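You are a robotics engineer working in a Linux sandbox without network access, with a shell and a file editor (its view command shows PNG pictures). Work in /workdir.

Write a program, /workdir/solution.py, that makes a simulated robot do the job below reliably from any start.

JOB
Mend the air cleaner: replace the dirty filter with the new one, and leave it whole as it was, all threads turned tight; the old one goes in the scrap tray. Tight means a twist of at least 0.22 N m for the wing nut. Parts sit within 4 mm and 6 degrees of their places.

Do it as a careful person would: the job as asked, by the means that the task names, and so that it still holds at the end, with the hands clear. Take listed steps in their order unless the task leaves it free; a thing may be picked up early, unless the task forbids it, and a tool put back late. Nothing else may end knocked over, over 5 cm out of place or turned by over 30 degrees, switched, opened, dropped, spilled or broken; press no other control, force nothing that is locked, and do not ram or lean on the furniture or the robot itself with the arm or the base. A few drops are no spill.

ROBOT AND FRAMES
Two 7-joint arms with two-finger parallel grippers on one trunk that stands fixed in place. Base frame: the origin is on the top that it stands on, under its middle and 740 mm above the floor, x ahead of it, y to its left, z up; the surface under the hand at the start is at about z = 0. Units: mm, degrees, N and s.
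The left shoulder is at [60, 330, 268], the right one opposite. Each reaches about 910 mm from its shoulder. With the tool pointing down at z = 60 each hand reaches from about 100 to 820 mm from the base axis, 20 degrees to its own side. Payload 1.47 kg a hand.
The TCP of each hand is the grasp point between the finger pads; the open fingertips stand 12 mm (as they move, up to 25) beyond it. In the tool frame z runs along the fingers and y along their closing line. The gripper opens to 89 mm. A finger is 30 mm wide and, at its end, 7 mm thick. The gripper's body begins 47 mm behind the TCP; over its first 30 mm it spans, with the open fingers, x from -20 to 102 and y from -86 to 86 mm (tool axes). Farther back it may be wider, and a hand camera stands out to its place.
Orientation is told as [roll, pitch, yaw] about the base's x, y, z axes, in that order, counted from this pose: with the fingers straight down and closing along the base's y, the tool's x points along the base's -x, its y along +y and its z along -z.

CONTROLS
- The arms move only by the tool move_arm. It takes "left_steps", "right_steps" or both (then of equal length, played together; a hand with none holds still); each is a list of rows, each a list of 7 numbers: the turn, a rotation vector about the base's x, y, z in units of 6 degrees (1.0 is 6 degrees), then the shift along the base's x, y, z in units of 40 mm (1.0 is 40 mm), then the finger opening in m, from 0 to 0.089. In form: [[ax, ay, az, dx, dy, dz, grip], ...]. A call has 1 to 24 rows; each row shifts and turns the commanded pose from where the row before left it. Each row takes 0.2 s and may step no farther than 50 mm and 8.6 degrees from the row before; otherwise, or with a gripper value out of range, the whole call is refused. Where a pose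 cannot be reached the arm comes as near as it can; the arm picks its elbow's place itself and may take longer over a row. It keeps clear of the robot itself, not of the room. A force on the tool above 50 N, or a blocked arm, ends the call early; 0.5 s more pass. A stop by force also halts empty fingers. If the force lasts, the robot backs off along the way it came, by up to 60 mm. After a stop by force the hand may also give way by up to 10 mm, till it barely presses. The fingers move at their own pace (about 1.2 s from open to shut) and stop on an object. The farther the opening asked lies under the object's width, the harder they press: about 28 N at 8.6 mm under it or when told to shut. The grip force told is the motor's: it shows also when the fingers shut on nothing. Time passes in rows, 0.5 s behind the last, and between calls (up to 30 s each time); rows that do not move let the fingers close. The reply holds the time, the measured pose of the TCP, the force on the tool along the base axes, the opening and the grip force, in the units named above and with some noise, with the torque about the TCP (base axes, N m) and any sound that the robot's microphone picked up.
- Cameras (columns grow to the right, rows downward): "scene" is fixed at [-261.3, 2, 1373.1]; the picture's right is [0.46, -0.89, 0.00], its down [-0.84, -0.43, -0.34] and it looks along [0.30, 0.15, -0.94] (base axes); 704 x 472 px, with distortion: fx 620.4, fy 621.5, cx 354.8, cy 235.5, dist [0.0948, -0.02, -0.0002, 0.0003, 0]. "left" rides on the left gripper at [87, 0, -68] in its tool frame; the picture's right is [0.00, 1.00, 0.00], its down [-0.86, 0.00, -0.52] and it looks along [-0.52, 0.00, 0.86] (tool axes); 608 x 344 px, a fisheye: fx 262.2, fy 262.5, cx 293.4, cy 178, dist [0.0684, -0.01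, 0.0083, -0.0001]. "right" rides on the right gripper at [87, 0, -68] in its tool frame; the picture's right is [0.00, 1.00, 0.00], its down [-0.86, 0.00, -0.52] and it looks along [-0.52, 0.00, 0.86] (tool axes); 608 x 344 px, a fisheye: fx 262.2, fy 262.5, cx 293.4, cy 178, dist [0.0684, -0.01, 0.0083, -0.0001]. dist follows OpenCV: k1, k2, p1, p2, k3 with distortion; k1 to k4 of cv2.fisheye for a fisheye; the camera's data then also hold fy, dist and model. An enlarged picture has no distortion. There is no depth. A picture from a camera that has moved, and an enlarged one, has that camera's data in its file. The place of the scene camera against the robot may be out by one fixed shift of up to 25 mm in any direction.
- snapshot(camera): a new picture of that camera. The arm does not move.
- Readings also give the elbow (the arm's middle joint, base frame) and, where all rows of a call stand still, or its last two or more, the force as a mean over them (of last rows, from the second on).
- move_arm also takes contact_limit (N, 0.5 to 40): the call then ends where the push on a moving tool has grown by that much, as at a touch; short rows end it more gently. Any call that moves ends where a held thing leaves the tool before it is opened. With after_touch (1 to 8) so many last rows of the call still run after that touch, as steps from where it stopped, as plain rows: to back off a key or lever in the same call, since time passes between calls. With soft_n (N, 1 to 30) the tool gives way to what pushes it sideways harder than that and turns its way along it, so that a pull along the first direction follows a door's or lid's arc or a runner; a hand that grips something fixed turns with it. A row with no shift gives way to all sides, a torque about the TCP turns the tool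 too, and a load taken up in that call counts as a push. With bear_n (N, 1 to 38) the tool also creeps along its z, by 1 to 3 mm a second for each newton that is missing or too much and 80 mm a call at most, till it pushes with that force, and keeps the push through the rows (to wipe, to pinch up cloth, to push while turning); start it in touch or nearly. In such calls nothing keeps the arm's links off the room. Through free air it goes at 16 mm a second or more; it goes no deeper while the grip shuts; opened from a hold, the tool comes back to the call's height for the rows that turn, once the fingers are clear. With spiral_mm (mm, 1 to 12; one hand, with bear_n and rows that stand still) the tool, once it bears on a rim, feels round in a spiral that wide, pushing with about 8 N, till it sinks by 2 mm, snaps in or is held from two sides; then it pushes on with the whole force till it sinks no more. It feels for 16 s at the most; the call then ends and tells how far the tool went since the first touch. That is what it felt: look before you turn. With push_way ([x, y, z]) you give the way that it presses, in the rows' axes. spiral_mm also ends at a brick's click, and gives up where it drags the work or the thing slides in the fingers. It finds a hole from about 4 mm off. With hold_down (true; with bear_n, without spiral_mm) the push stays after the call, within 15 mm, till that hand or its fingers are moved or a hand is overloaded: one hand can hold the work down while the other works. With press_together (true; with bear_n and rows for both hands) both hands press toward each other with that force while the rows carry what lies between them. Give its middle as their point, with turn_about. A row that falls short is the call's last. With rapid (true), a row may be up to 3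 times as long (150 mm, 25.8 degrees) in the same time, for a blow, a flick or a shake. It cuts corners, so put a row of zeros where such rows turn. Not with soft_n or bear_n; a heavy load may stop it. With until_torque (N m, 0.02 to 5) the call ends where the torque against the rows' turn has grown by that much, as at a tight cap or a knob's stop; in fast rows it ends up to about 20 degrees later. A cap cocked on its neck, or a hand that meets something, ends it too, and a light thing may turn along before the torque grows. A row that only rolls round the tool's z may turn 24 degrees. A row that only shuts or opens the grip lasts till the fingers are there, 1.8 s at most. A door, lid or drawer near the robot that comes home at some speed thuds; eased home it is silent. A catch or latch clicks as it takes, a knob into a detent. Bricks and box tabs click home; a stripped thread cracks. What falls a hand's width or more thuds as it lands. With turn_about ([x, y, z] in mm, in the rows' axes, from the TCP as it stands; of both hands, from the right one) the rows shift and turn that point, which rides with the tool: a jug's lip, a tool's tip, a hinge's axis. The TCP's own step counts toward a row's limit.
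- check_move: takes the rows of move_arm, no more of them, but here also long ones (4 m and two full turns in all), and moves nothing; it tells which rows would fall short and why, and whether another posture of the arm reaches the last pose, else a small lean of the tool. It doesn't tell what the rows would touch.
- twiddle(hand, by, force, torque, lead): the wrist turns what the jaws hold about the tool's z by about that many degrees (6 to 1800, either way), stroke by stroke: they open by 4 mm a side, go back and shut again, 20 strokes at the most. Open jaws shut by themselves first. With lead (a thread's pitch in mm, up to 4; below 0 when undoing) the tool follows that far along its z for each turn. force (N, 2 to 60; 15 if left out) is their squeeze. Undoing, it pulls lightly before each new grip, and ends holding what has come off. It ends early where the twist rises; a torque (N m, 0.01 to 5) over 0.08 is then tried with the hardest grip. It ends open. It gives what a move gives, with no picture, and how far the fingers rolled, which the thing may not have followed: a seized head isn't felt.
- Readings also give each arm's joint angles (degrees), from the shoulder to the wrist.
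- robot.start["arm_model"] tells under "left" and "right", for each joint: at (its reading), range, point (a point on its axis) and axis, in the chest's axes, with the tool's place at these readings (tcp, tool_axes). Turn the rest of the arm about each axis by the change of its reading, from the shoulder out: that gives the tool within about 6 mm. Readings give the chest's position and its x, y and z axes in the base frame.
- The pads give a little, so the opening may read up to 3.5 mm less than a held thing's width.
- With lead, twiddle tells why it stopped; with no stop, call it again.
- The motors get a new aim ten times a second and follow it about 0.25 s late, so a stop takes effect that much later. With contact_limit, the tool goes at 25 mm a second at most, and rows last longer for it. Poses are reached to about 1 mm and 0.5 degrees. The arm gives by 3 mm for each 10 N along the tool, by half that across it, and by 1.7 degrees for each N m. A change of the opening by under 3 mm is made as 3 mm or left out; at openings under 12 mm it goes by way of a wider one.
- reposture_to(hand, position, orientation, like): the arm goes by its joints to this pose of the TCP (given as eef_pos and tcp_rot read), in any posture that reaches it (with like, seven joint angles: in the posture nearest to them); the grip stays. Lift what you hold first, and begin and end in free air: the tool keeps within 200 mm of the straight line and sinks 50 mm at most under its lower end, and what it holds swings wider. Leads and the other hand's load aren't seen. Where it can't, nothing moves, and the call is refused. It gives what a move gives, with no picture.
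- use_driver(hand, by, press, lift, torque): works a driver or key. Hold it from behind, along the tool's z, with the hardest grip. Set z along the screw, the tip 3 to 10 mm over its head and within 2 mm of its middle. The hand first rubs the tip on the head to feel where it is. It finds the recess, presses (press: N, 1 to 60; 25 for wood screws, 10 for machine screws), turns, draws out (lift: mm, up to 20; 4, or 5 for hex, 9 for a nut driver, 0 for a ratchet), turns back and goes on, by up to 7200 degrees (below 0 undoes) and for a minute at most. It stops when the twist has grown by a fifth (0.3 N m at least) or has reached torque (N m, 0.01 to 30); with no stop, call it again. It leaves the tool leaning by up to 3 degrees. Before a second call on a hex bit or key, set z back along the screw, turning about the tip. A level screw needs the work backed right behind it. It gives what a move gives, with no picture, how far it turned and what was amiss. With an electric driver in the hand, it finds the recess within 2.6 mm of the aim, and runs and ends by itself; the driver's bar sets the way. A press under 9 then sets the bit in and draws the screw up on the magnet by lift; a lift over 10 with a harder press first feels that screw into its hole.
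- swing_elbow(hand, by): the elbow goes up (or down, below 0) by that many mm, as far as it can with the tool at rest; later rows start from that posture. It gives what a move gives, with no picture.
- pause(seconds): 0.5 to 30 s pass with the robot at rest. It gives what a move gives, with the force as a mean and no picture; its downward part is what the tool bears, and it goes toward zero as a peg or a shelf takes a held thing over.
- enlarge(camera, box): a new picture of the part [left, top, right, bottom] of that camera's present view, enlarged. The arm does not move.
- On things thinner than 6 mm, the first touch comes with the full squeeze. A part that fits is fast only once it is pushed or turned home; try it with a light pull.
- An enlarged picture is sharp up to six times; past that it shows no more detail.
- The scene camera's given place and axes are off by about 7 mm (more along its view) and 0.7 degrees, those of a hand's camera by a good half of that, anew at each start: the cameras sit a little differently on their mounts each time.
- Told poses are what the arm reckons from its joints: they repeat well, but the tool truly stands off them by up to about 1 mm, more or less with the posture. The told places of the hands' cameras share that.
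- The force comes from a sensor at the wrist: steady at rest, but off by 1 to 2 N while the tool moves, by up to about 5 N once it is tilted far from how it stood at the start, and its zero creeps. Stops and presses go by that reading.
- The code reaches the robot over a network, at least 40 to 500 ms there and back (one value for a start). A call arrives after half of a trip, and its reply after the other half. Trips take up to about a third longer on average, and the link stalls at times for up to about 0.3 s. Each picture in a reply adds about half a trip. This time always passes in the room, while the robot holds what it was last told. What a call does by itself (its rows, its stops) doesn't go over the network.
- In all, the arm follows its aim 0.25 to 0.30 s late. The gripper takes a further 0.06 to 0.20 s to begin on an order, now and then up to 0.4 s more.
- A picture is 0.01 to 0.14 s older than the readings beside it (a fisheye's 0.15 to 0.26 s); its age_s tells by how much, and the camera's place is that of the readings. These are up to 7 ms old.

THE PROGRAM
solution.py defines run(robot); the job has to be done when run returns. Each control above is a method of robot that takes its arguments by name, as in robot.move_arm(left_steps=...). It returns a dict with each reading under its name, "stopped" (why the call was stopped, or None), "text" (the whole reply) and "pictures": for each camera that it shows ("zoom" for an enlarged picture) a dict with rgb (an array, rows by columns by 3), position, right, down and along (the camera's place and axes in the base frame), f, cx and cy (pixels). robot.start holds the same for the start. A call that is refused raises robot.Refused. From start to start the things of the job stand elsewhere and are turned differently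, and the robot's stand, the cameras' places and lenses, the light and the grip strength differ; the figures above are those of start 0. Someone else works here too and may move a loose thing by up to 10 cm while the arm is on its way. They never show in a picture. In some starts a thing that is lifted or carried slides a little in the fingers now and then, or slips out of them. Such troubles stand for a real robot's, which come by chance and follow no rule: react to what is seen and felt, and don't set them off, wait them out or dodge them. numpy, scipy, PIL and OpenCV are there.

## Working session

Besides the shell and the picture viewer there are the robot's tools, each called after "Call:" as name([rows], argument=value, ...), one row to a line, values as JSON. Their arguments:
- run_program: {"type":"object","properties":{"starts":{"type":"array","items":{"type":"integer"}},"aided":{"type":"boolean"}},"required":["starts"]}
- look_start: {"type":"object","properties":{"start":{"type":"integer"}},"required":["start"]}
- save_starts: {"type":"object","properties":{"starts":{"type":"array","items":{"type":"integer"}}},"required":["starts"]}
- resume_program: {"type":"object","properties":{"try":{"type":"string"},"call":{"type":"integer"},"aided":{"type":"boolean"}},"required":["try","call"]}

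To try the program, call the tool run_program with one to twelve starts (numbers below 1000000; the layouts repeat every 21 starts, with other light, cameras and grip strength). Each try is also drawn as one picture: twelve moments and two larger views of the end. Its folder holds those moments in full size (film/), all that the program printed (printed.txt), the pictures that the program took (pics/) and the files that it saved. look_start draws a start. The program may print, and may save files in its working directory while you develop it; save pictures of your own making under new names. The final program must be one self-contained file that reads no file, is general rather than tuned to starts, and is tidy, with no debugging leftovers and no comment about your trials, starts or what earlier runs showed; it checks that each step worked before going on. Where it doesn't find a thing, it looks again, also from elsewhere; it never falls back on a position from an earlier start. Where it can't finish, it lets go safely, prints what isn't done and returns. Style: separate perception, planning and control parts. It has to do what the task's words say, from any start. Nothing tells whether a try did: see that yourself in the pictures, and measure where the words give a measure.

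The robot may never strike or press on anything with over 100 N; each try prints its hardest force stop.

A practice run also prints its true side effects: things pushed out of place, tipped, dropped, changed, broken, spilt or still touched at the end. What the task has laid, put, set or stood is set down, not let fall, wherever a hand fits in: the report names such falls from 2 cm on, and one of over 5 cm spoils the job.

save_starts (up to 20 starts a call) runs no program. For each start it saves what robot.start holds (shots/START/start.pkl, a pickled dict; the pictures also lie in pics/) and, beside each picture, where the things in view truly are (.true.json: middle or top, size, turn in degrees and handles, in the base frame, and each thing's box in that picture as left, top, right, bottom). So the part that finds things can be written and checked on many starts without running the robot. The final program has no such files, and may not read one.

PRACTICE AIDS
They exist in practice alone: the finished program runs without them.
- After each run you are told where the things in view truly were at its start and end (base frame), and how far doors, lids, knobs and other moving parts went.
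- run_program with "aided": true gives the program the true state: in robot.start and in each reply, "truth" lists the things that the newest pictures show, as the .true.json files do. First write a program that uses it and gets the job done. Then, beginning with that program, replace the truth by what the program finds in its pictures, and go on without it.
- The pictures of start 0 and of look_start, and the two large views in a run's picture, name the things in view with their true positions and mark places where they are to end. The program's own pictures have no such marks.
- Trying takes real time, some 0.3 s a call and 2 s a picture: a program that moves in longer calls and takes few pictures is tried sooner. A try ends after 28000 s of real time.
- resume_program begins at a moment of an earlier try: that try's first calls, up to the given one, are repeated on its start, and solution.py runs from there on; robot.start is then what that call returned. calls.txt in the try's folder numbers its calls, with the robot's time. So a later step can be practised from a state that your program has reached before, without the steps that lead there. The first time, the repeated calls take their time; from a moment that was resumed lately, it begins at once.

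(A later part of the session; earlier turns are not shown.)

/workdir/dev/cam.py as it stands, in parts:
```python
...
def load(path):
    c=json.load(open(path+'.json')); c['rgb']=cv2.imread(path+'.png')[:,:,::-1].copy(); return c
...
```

View /workdir/dev/v1.png

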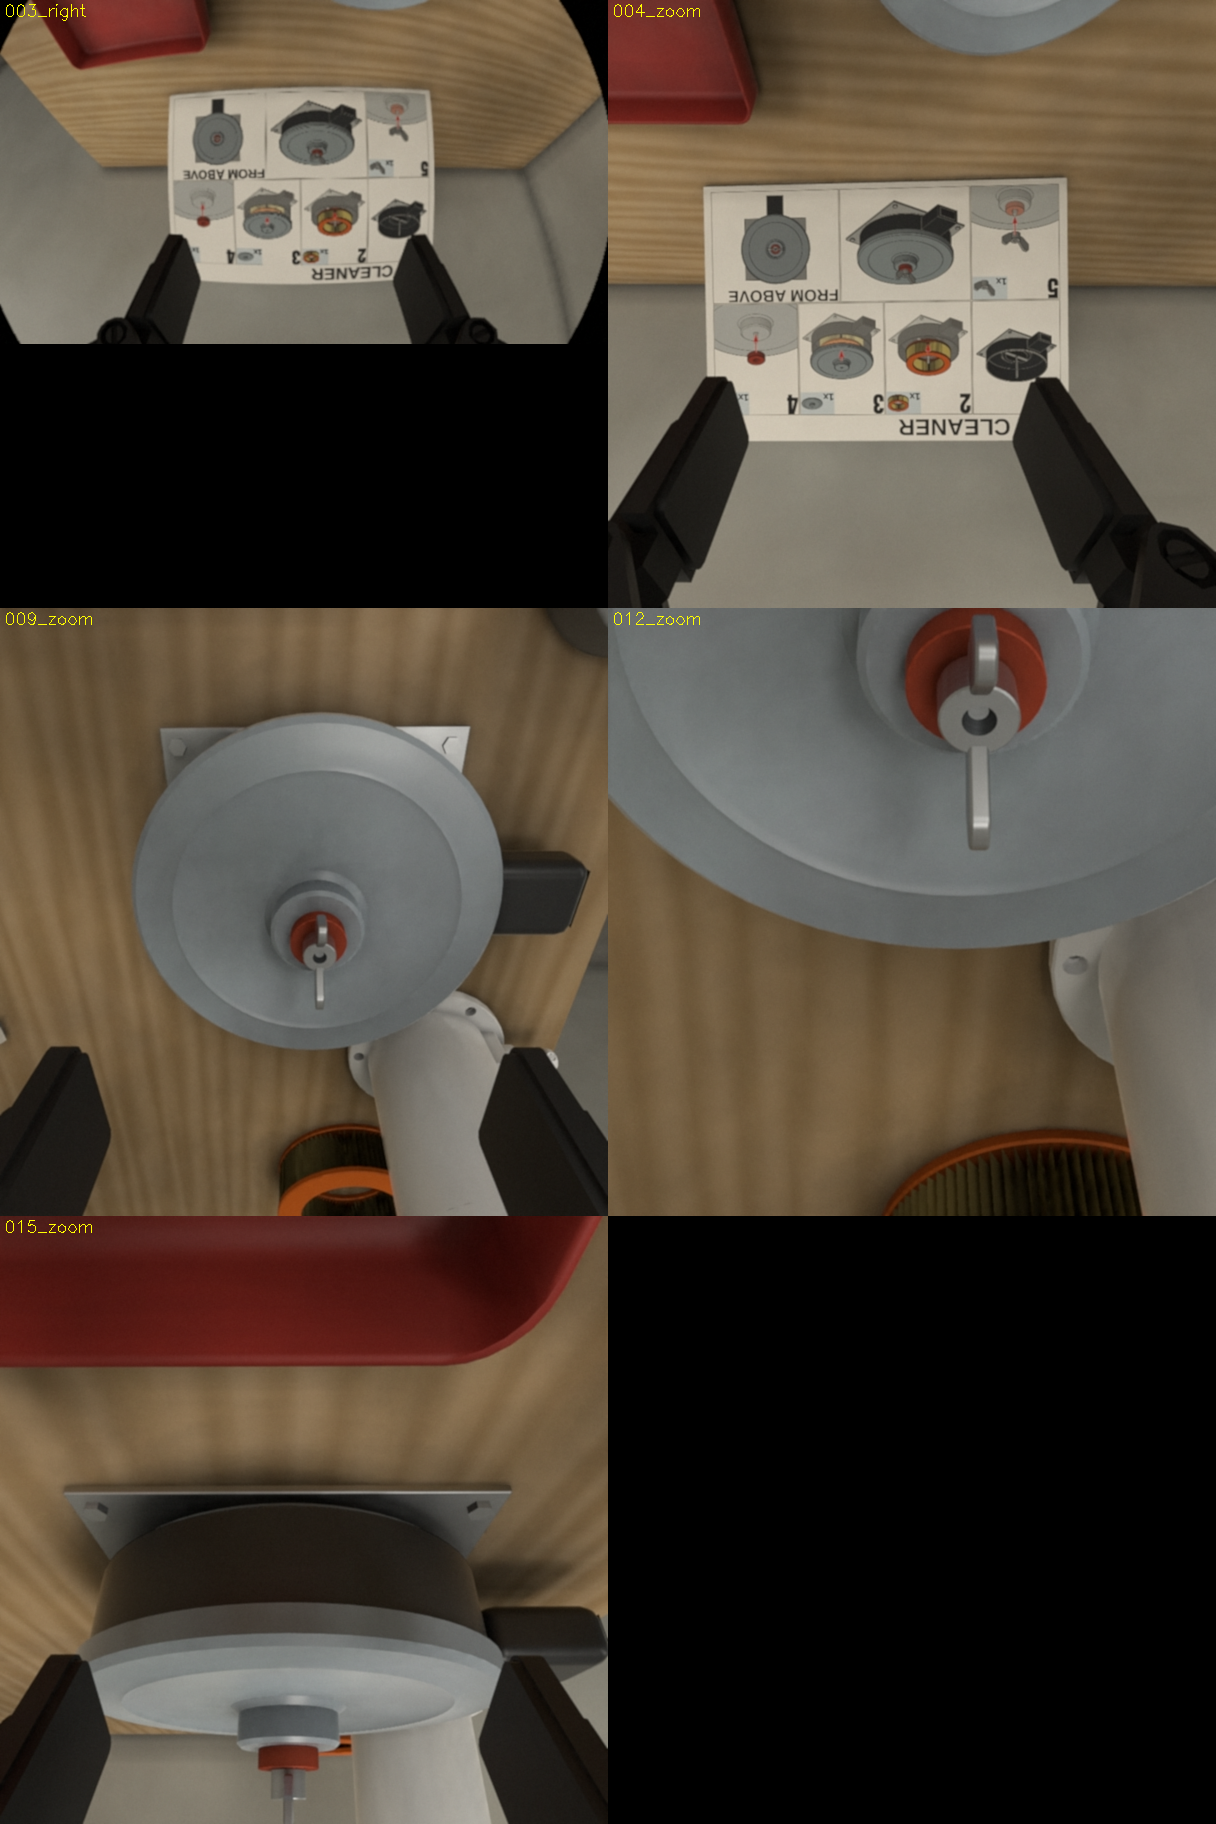

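View /workdir/dev/v2.png

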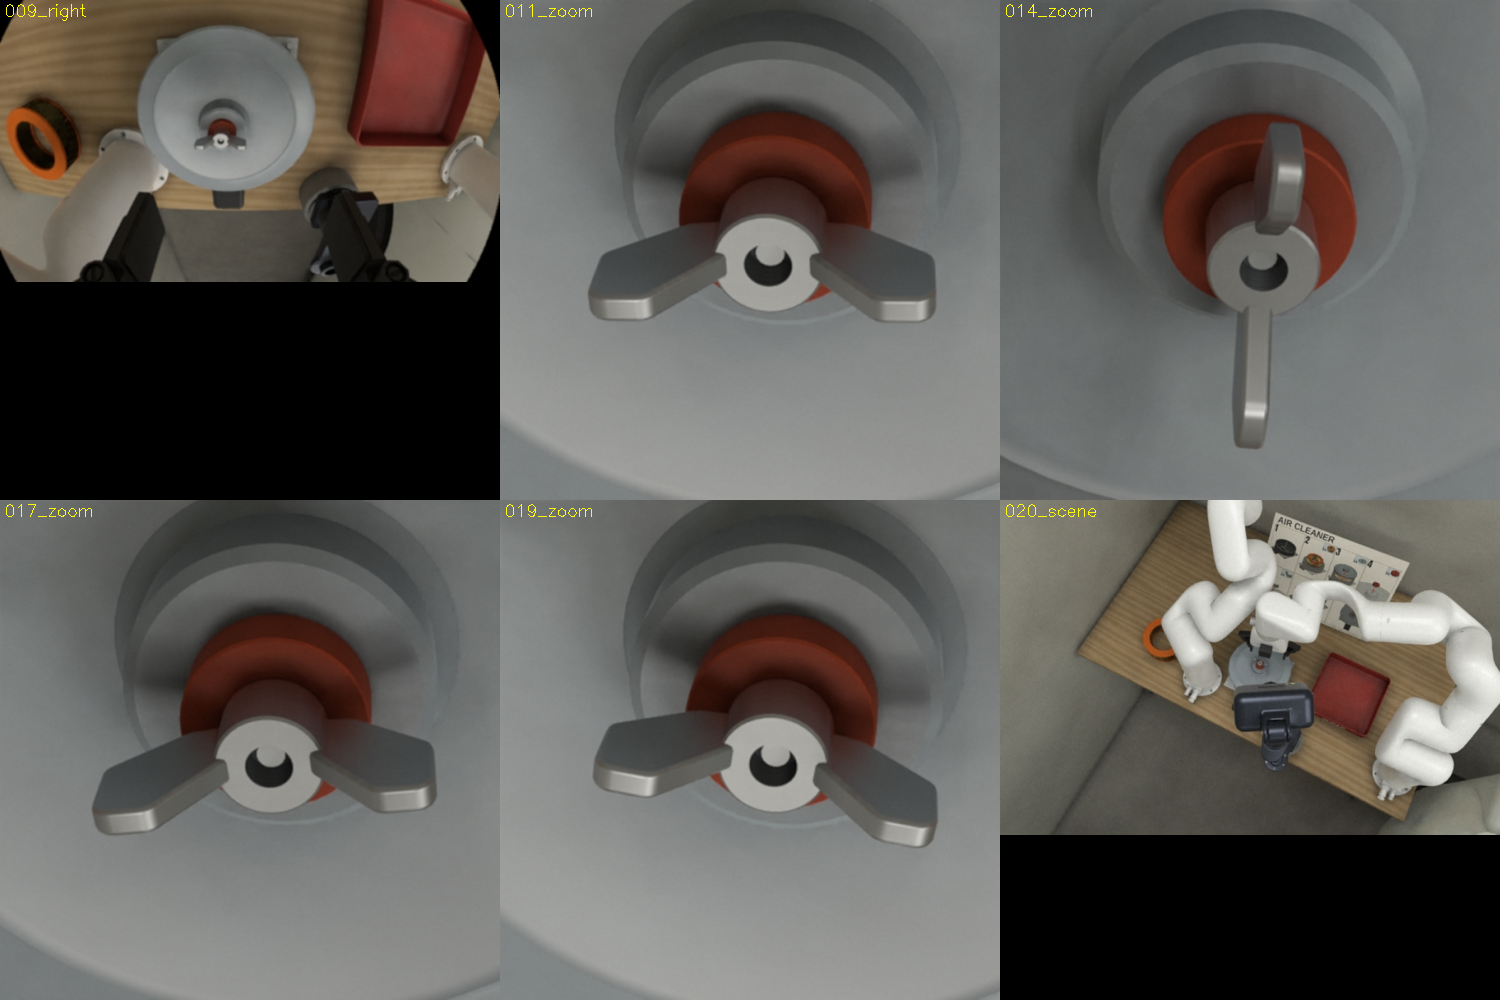

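View /workdir/dev/v3.png

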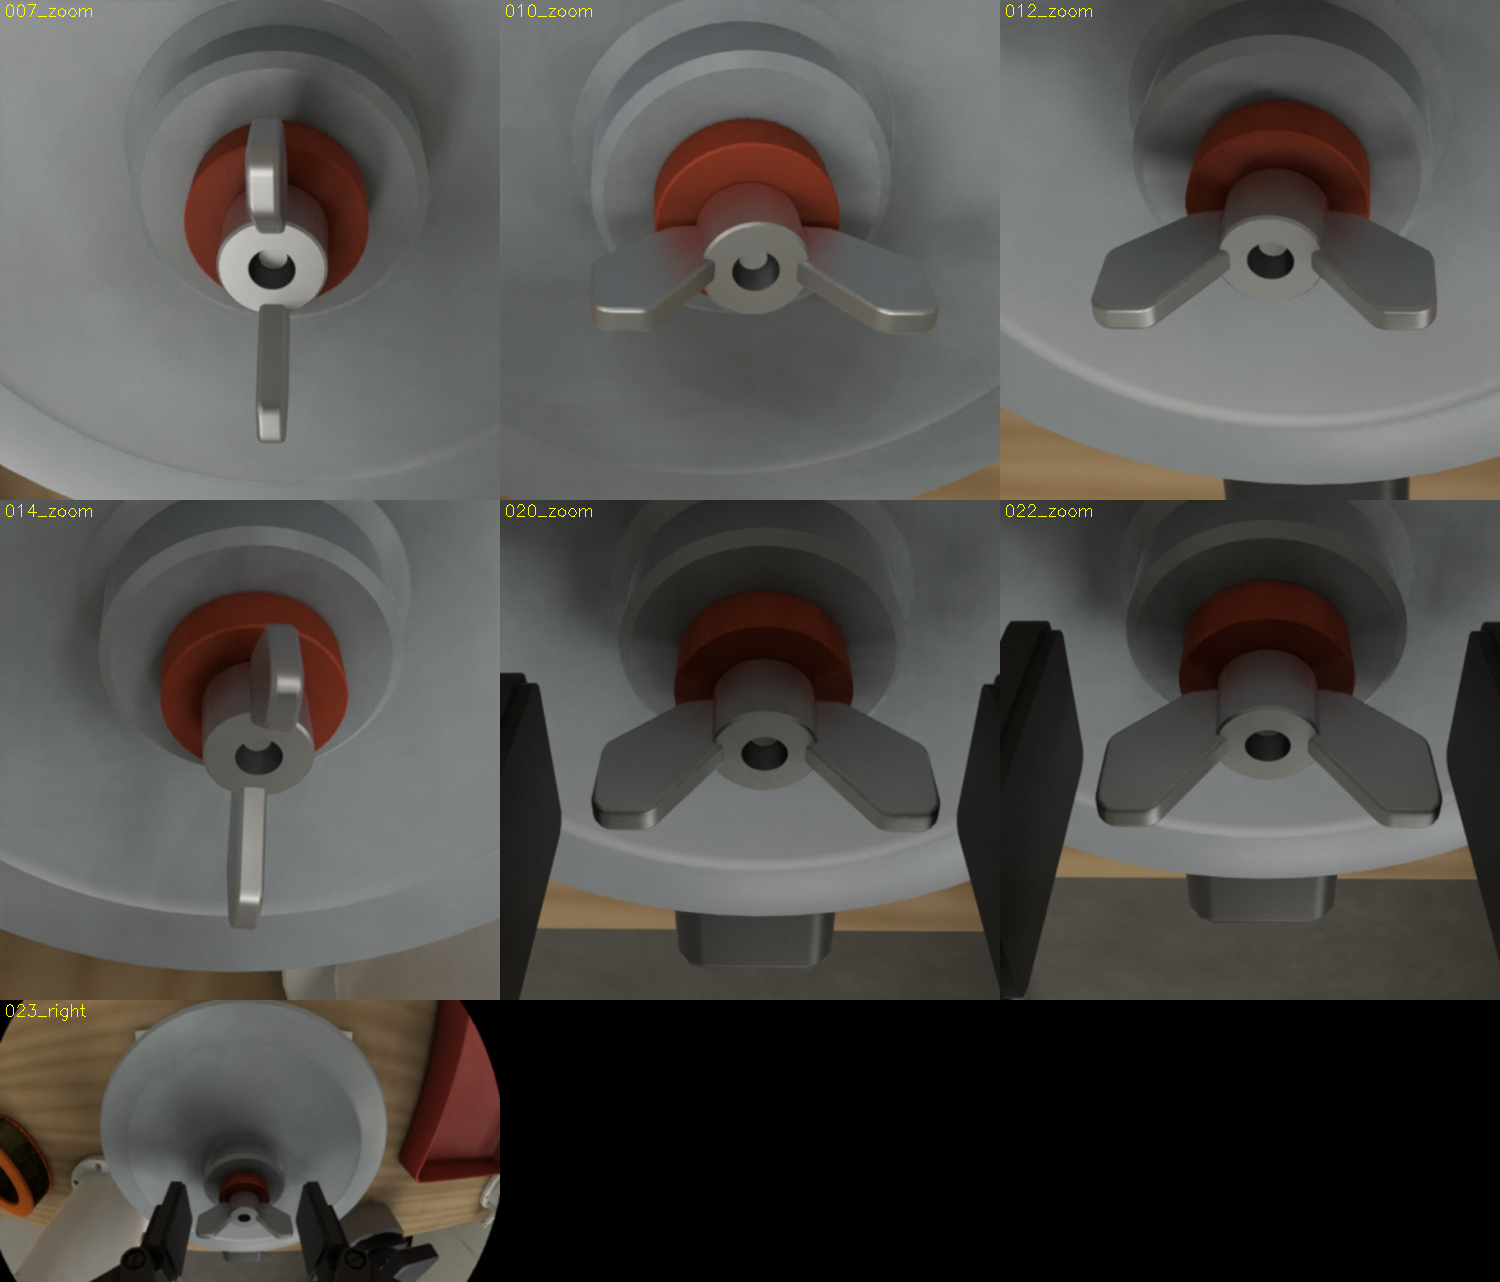

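View /workdir/dev/v4.png

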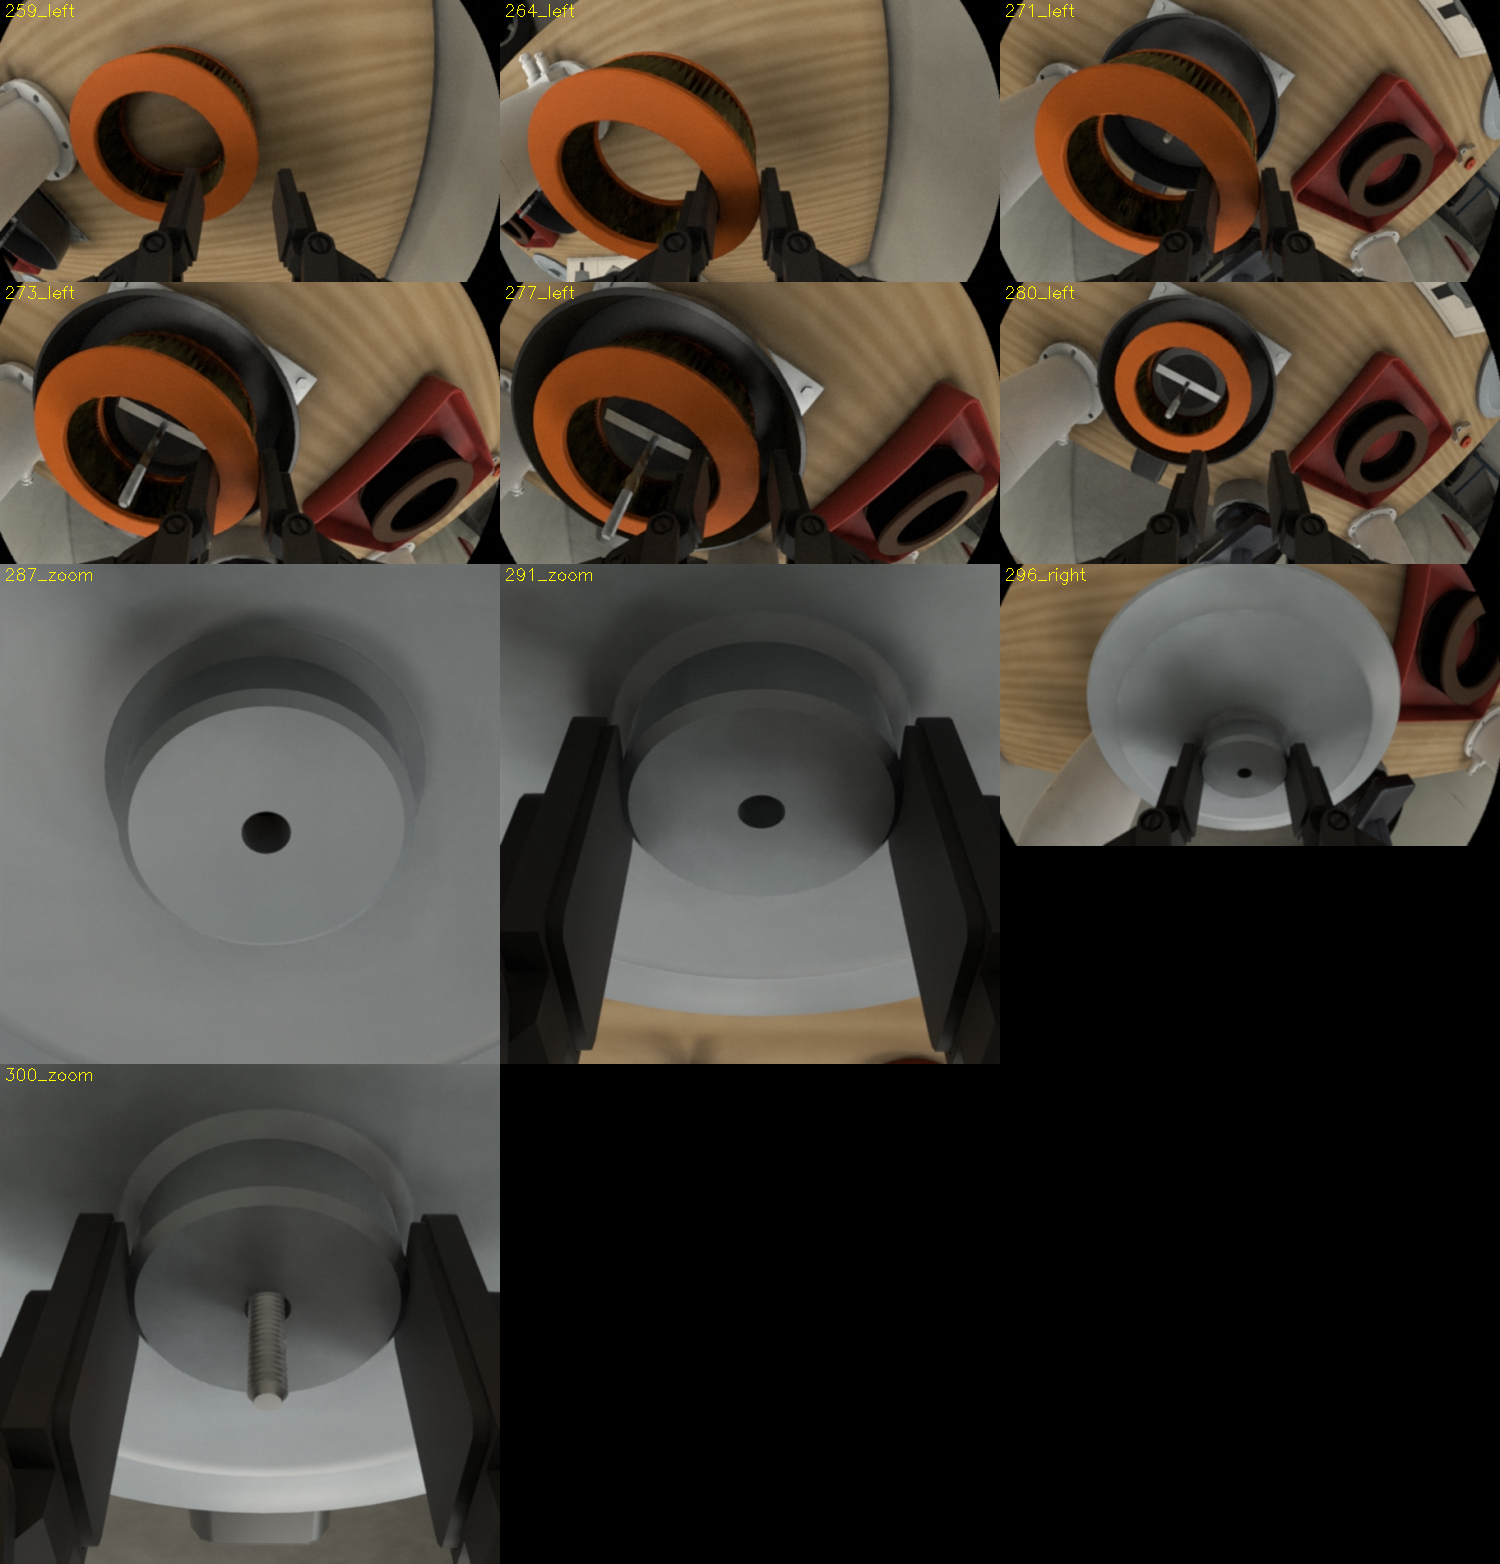

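```bash
cd /workdir; python dev/m.py 010 c=4 w=400; cp dev/v.png dev/v1.png; python dev/m.py 013 c=3 w=450; cp dev/v.png dev/v2.png; python - <<'E'
import cv2,numpy as np,json,glob
ims=[cv2.resize(cv2.imread(f'shots/{s}/pics/000_right.png'),(304,172),interpolation=cv2.INTER_AREA) for s in list(range(23))+[42]]
ims2=[cv2.resize(cv2.imread(f'shots/{s}/pics/000_left.png'),(304,172),interpolation=cv2.INTER_AREA) for s in list(range(23))+[42]]
cv2.imwrite('dev/v3.png',np.vstack([np.hstack(ims[i:i+6]) for i in range(0,24,6)]+[np.hstack(ims2[i:i+6]) for i in range(0,24,6)]))
sz={}
for f in glob.glob('shots/*/pics/*.true.json'):
    for t in json.load(open(f))['things']: sz.setdefault(t['name'],set()).add(tuple(t['size']))
print(sz)
E
```

```text
/workdir/runs/010_start0 13
/workdir/runs/013_start0 6
{'new filter': {(138.0, 138.0, 50.0)}, 'air cleaner lid': {(199.0, 199.0, 31.0)}, 'sealing washer': {(26.0, 26.0, 9.0)}, 'wing nut': {(46.0, 14.0, 24.0)}, 'cleaner scrap': {(204.0, 204.0)}, 'air cleaner leaflet': {(420.0, 193.0, 265.0)}, 'scrap tray': {(210.0, 210.0, 40.0)}}
```

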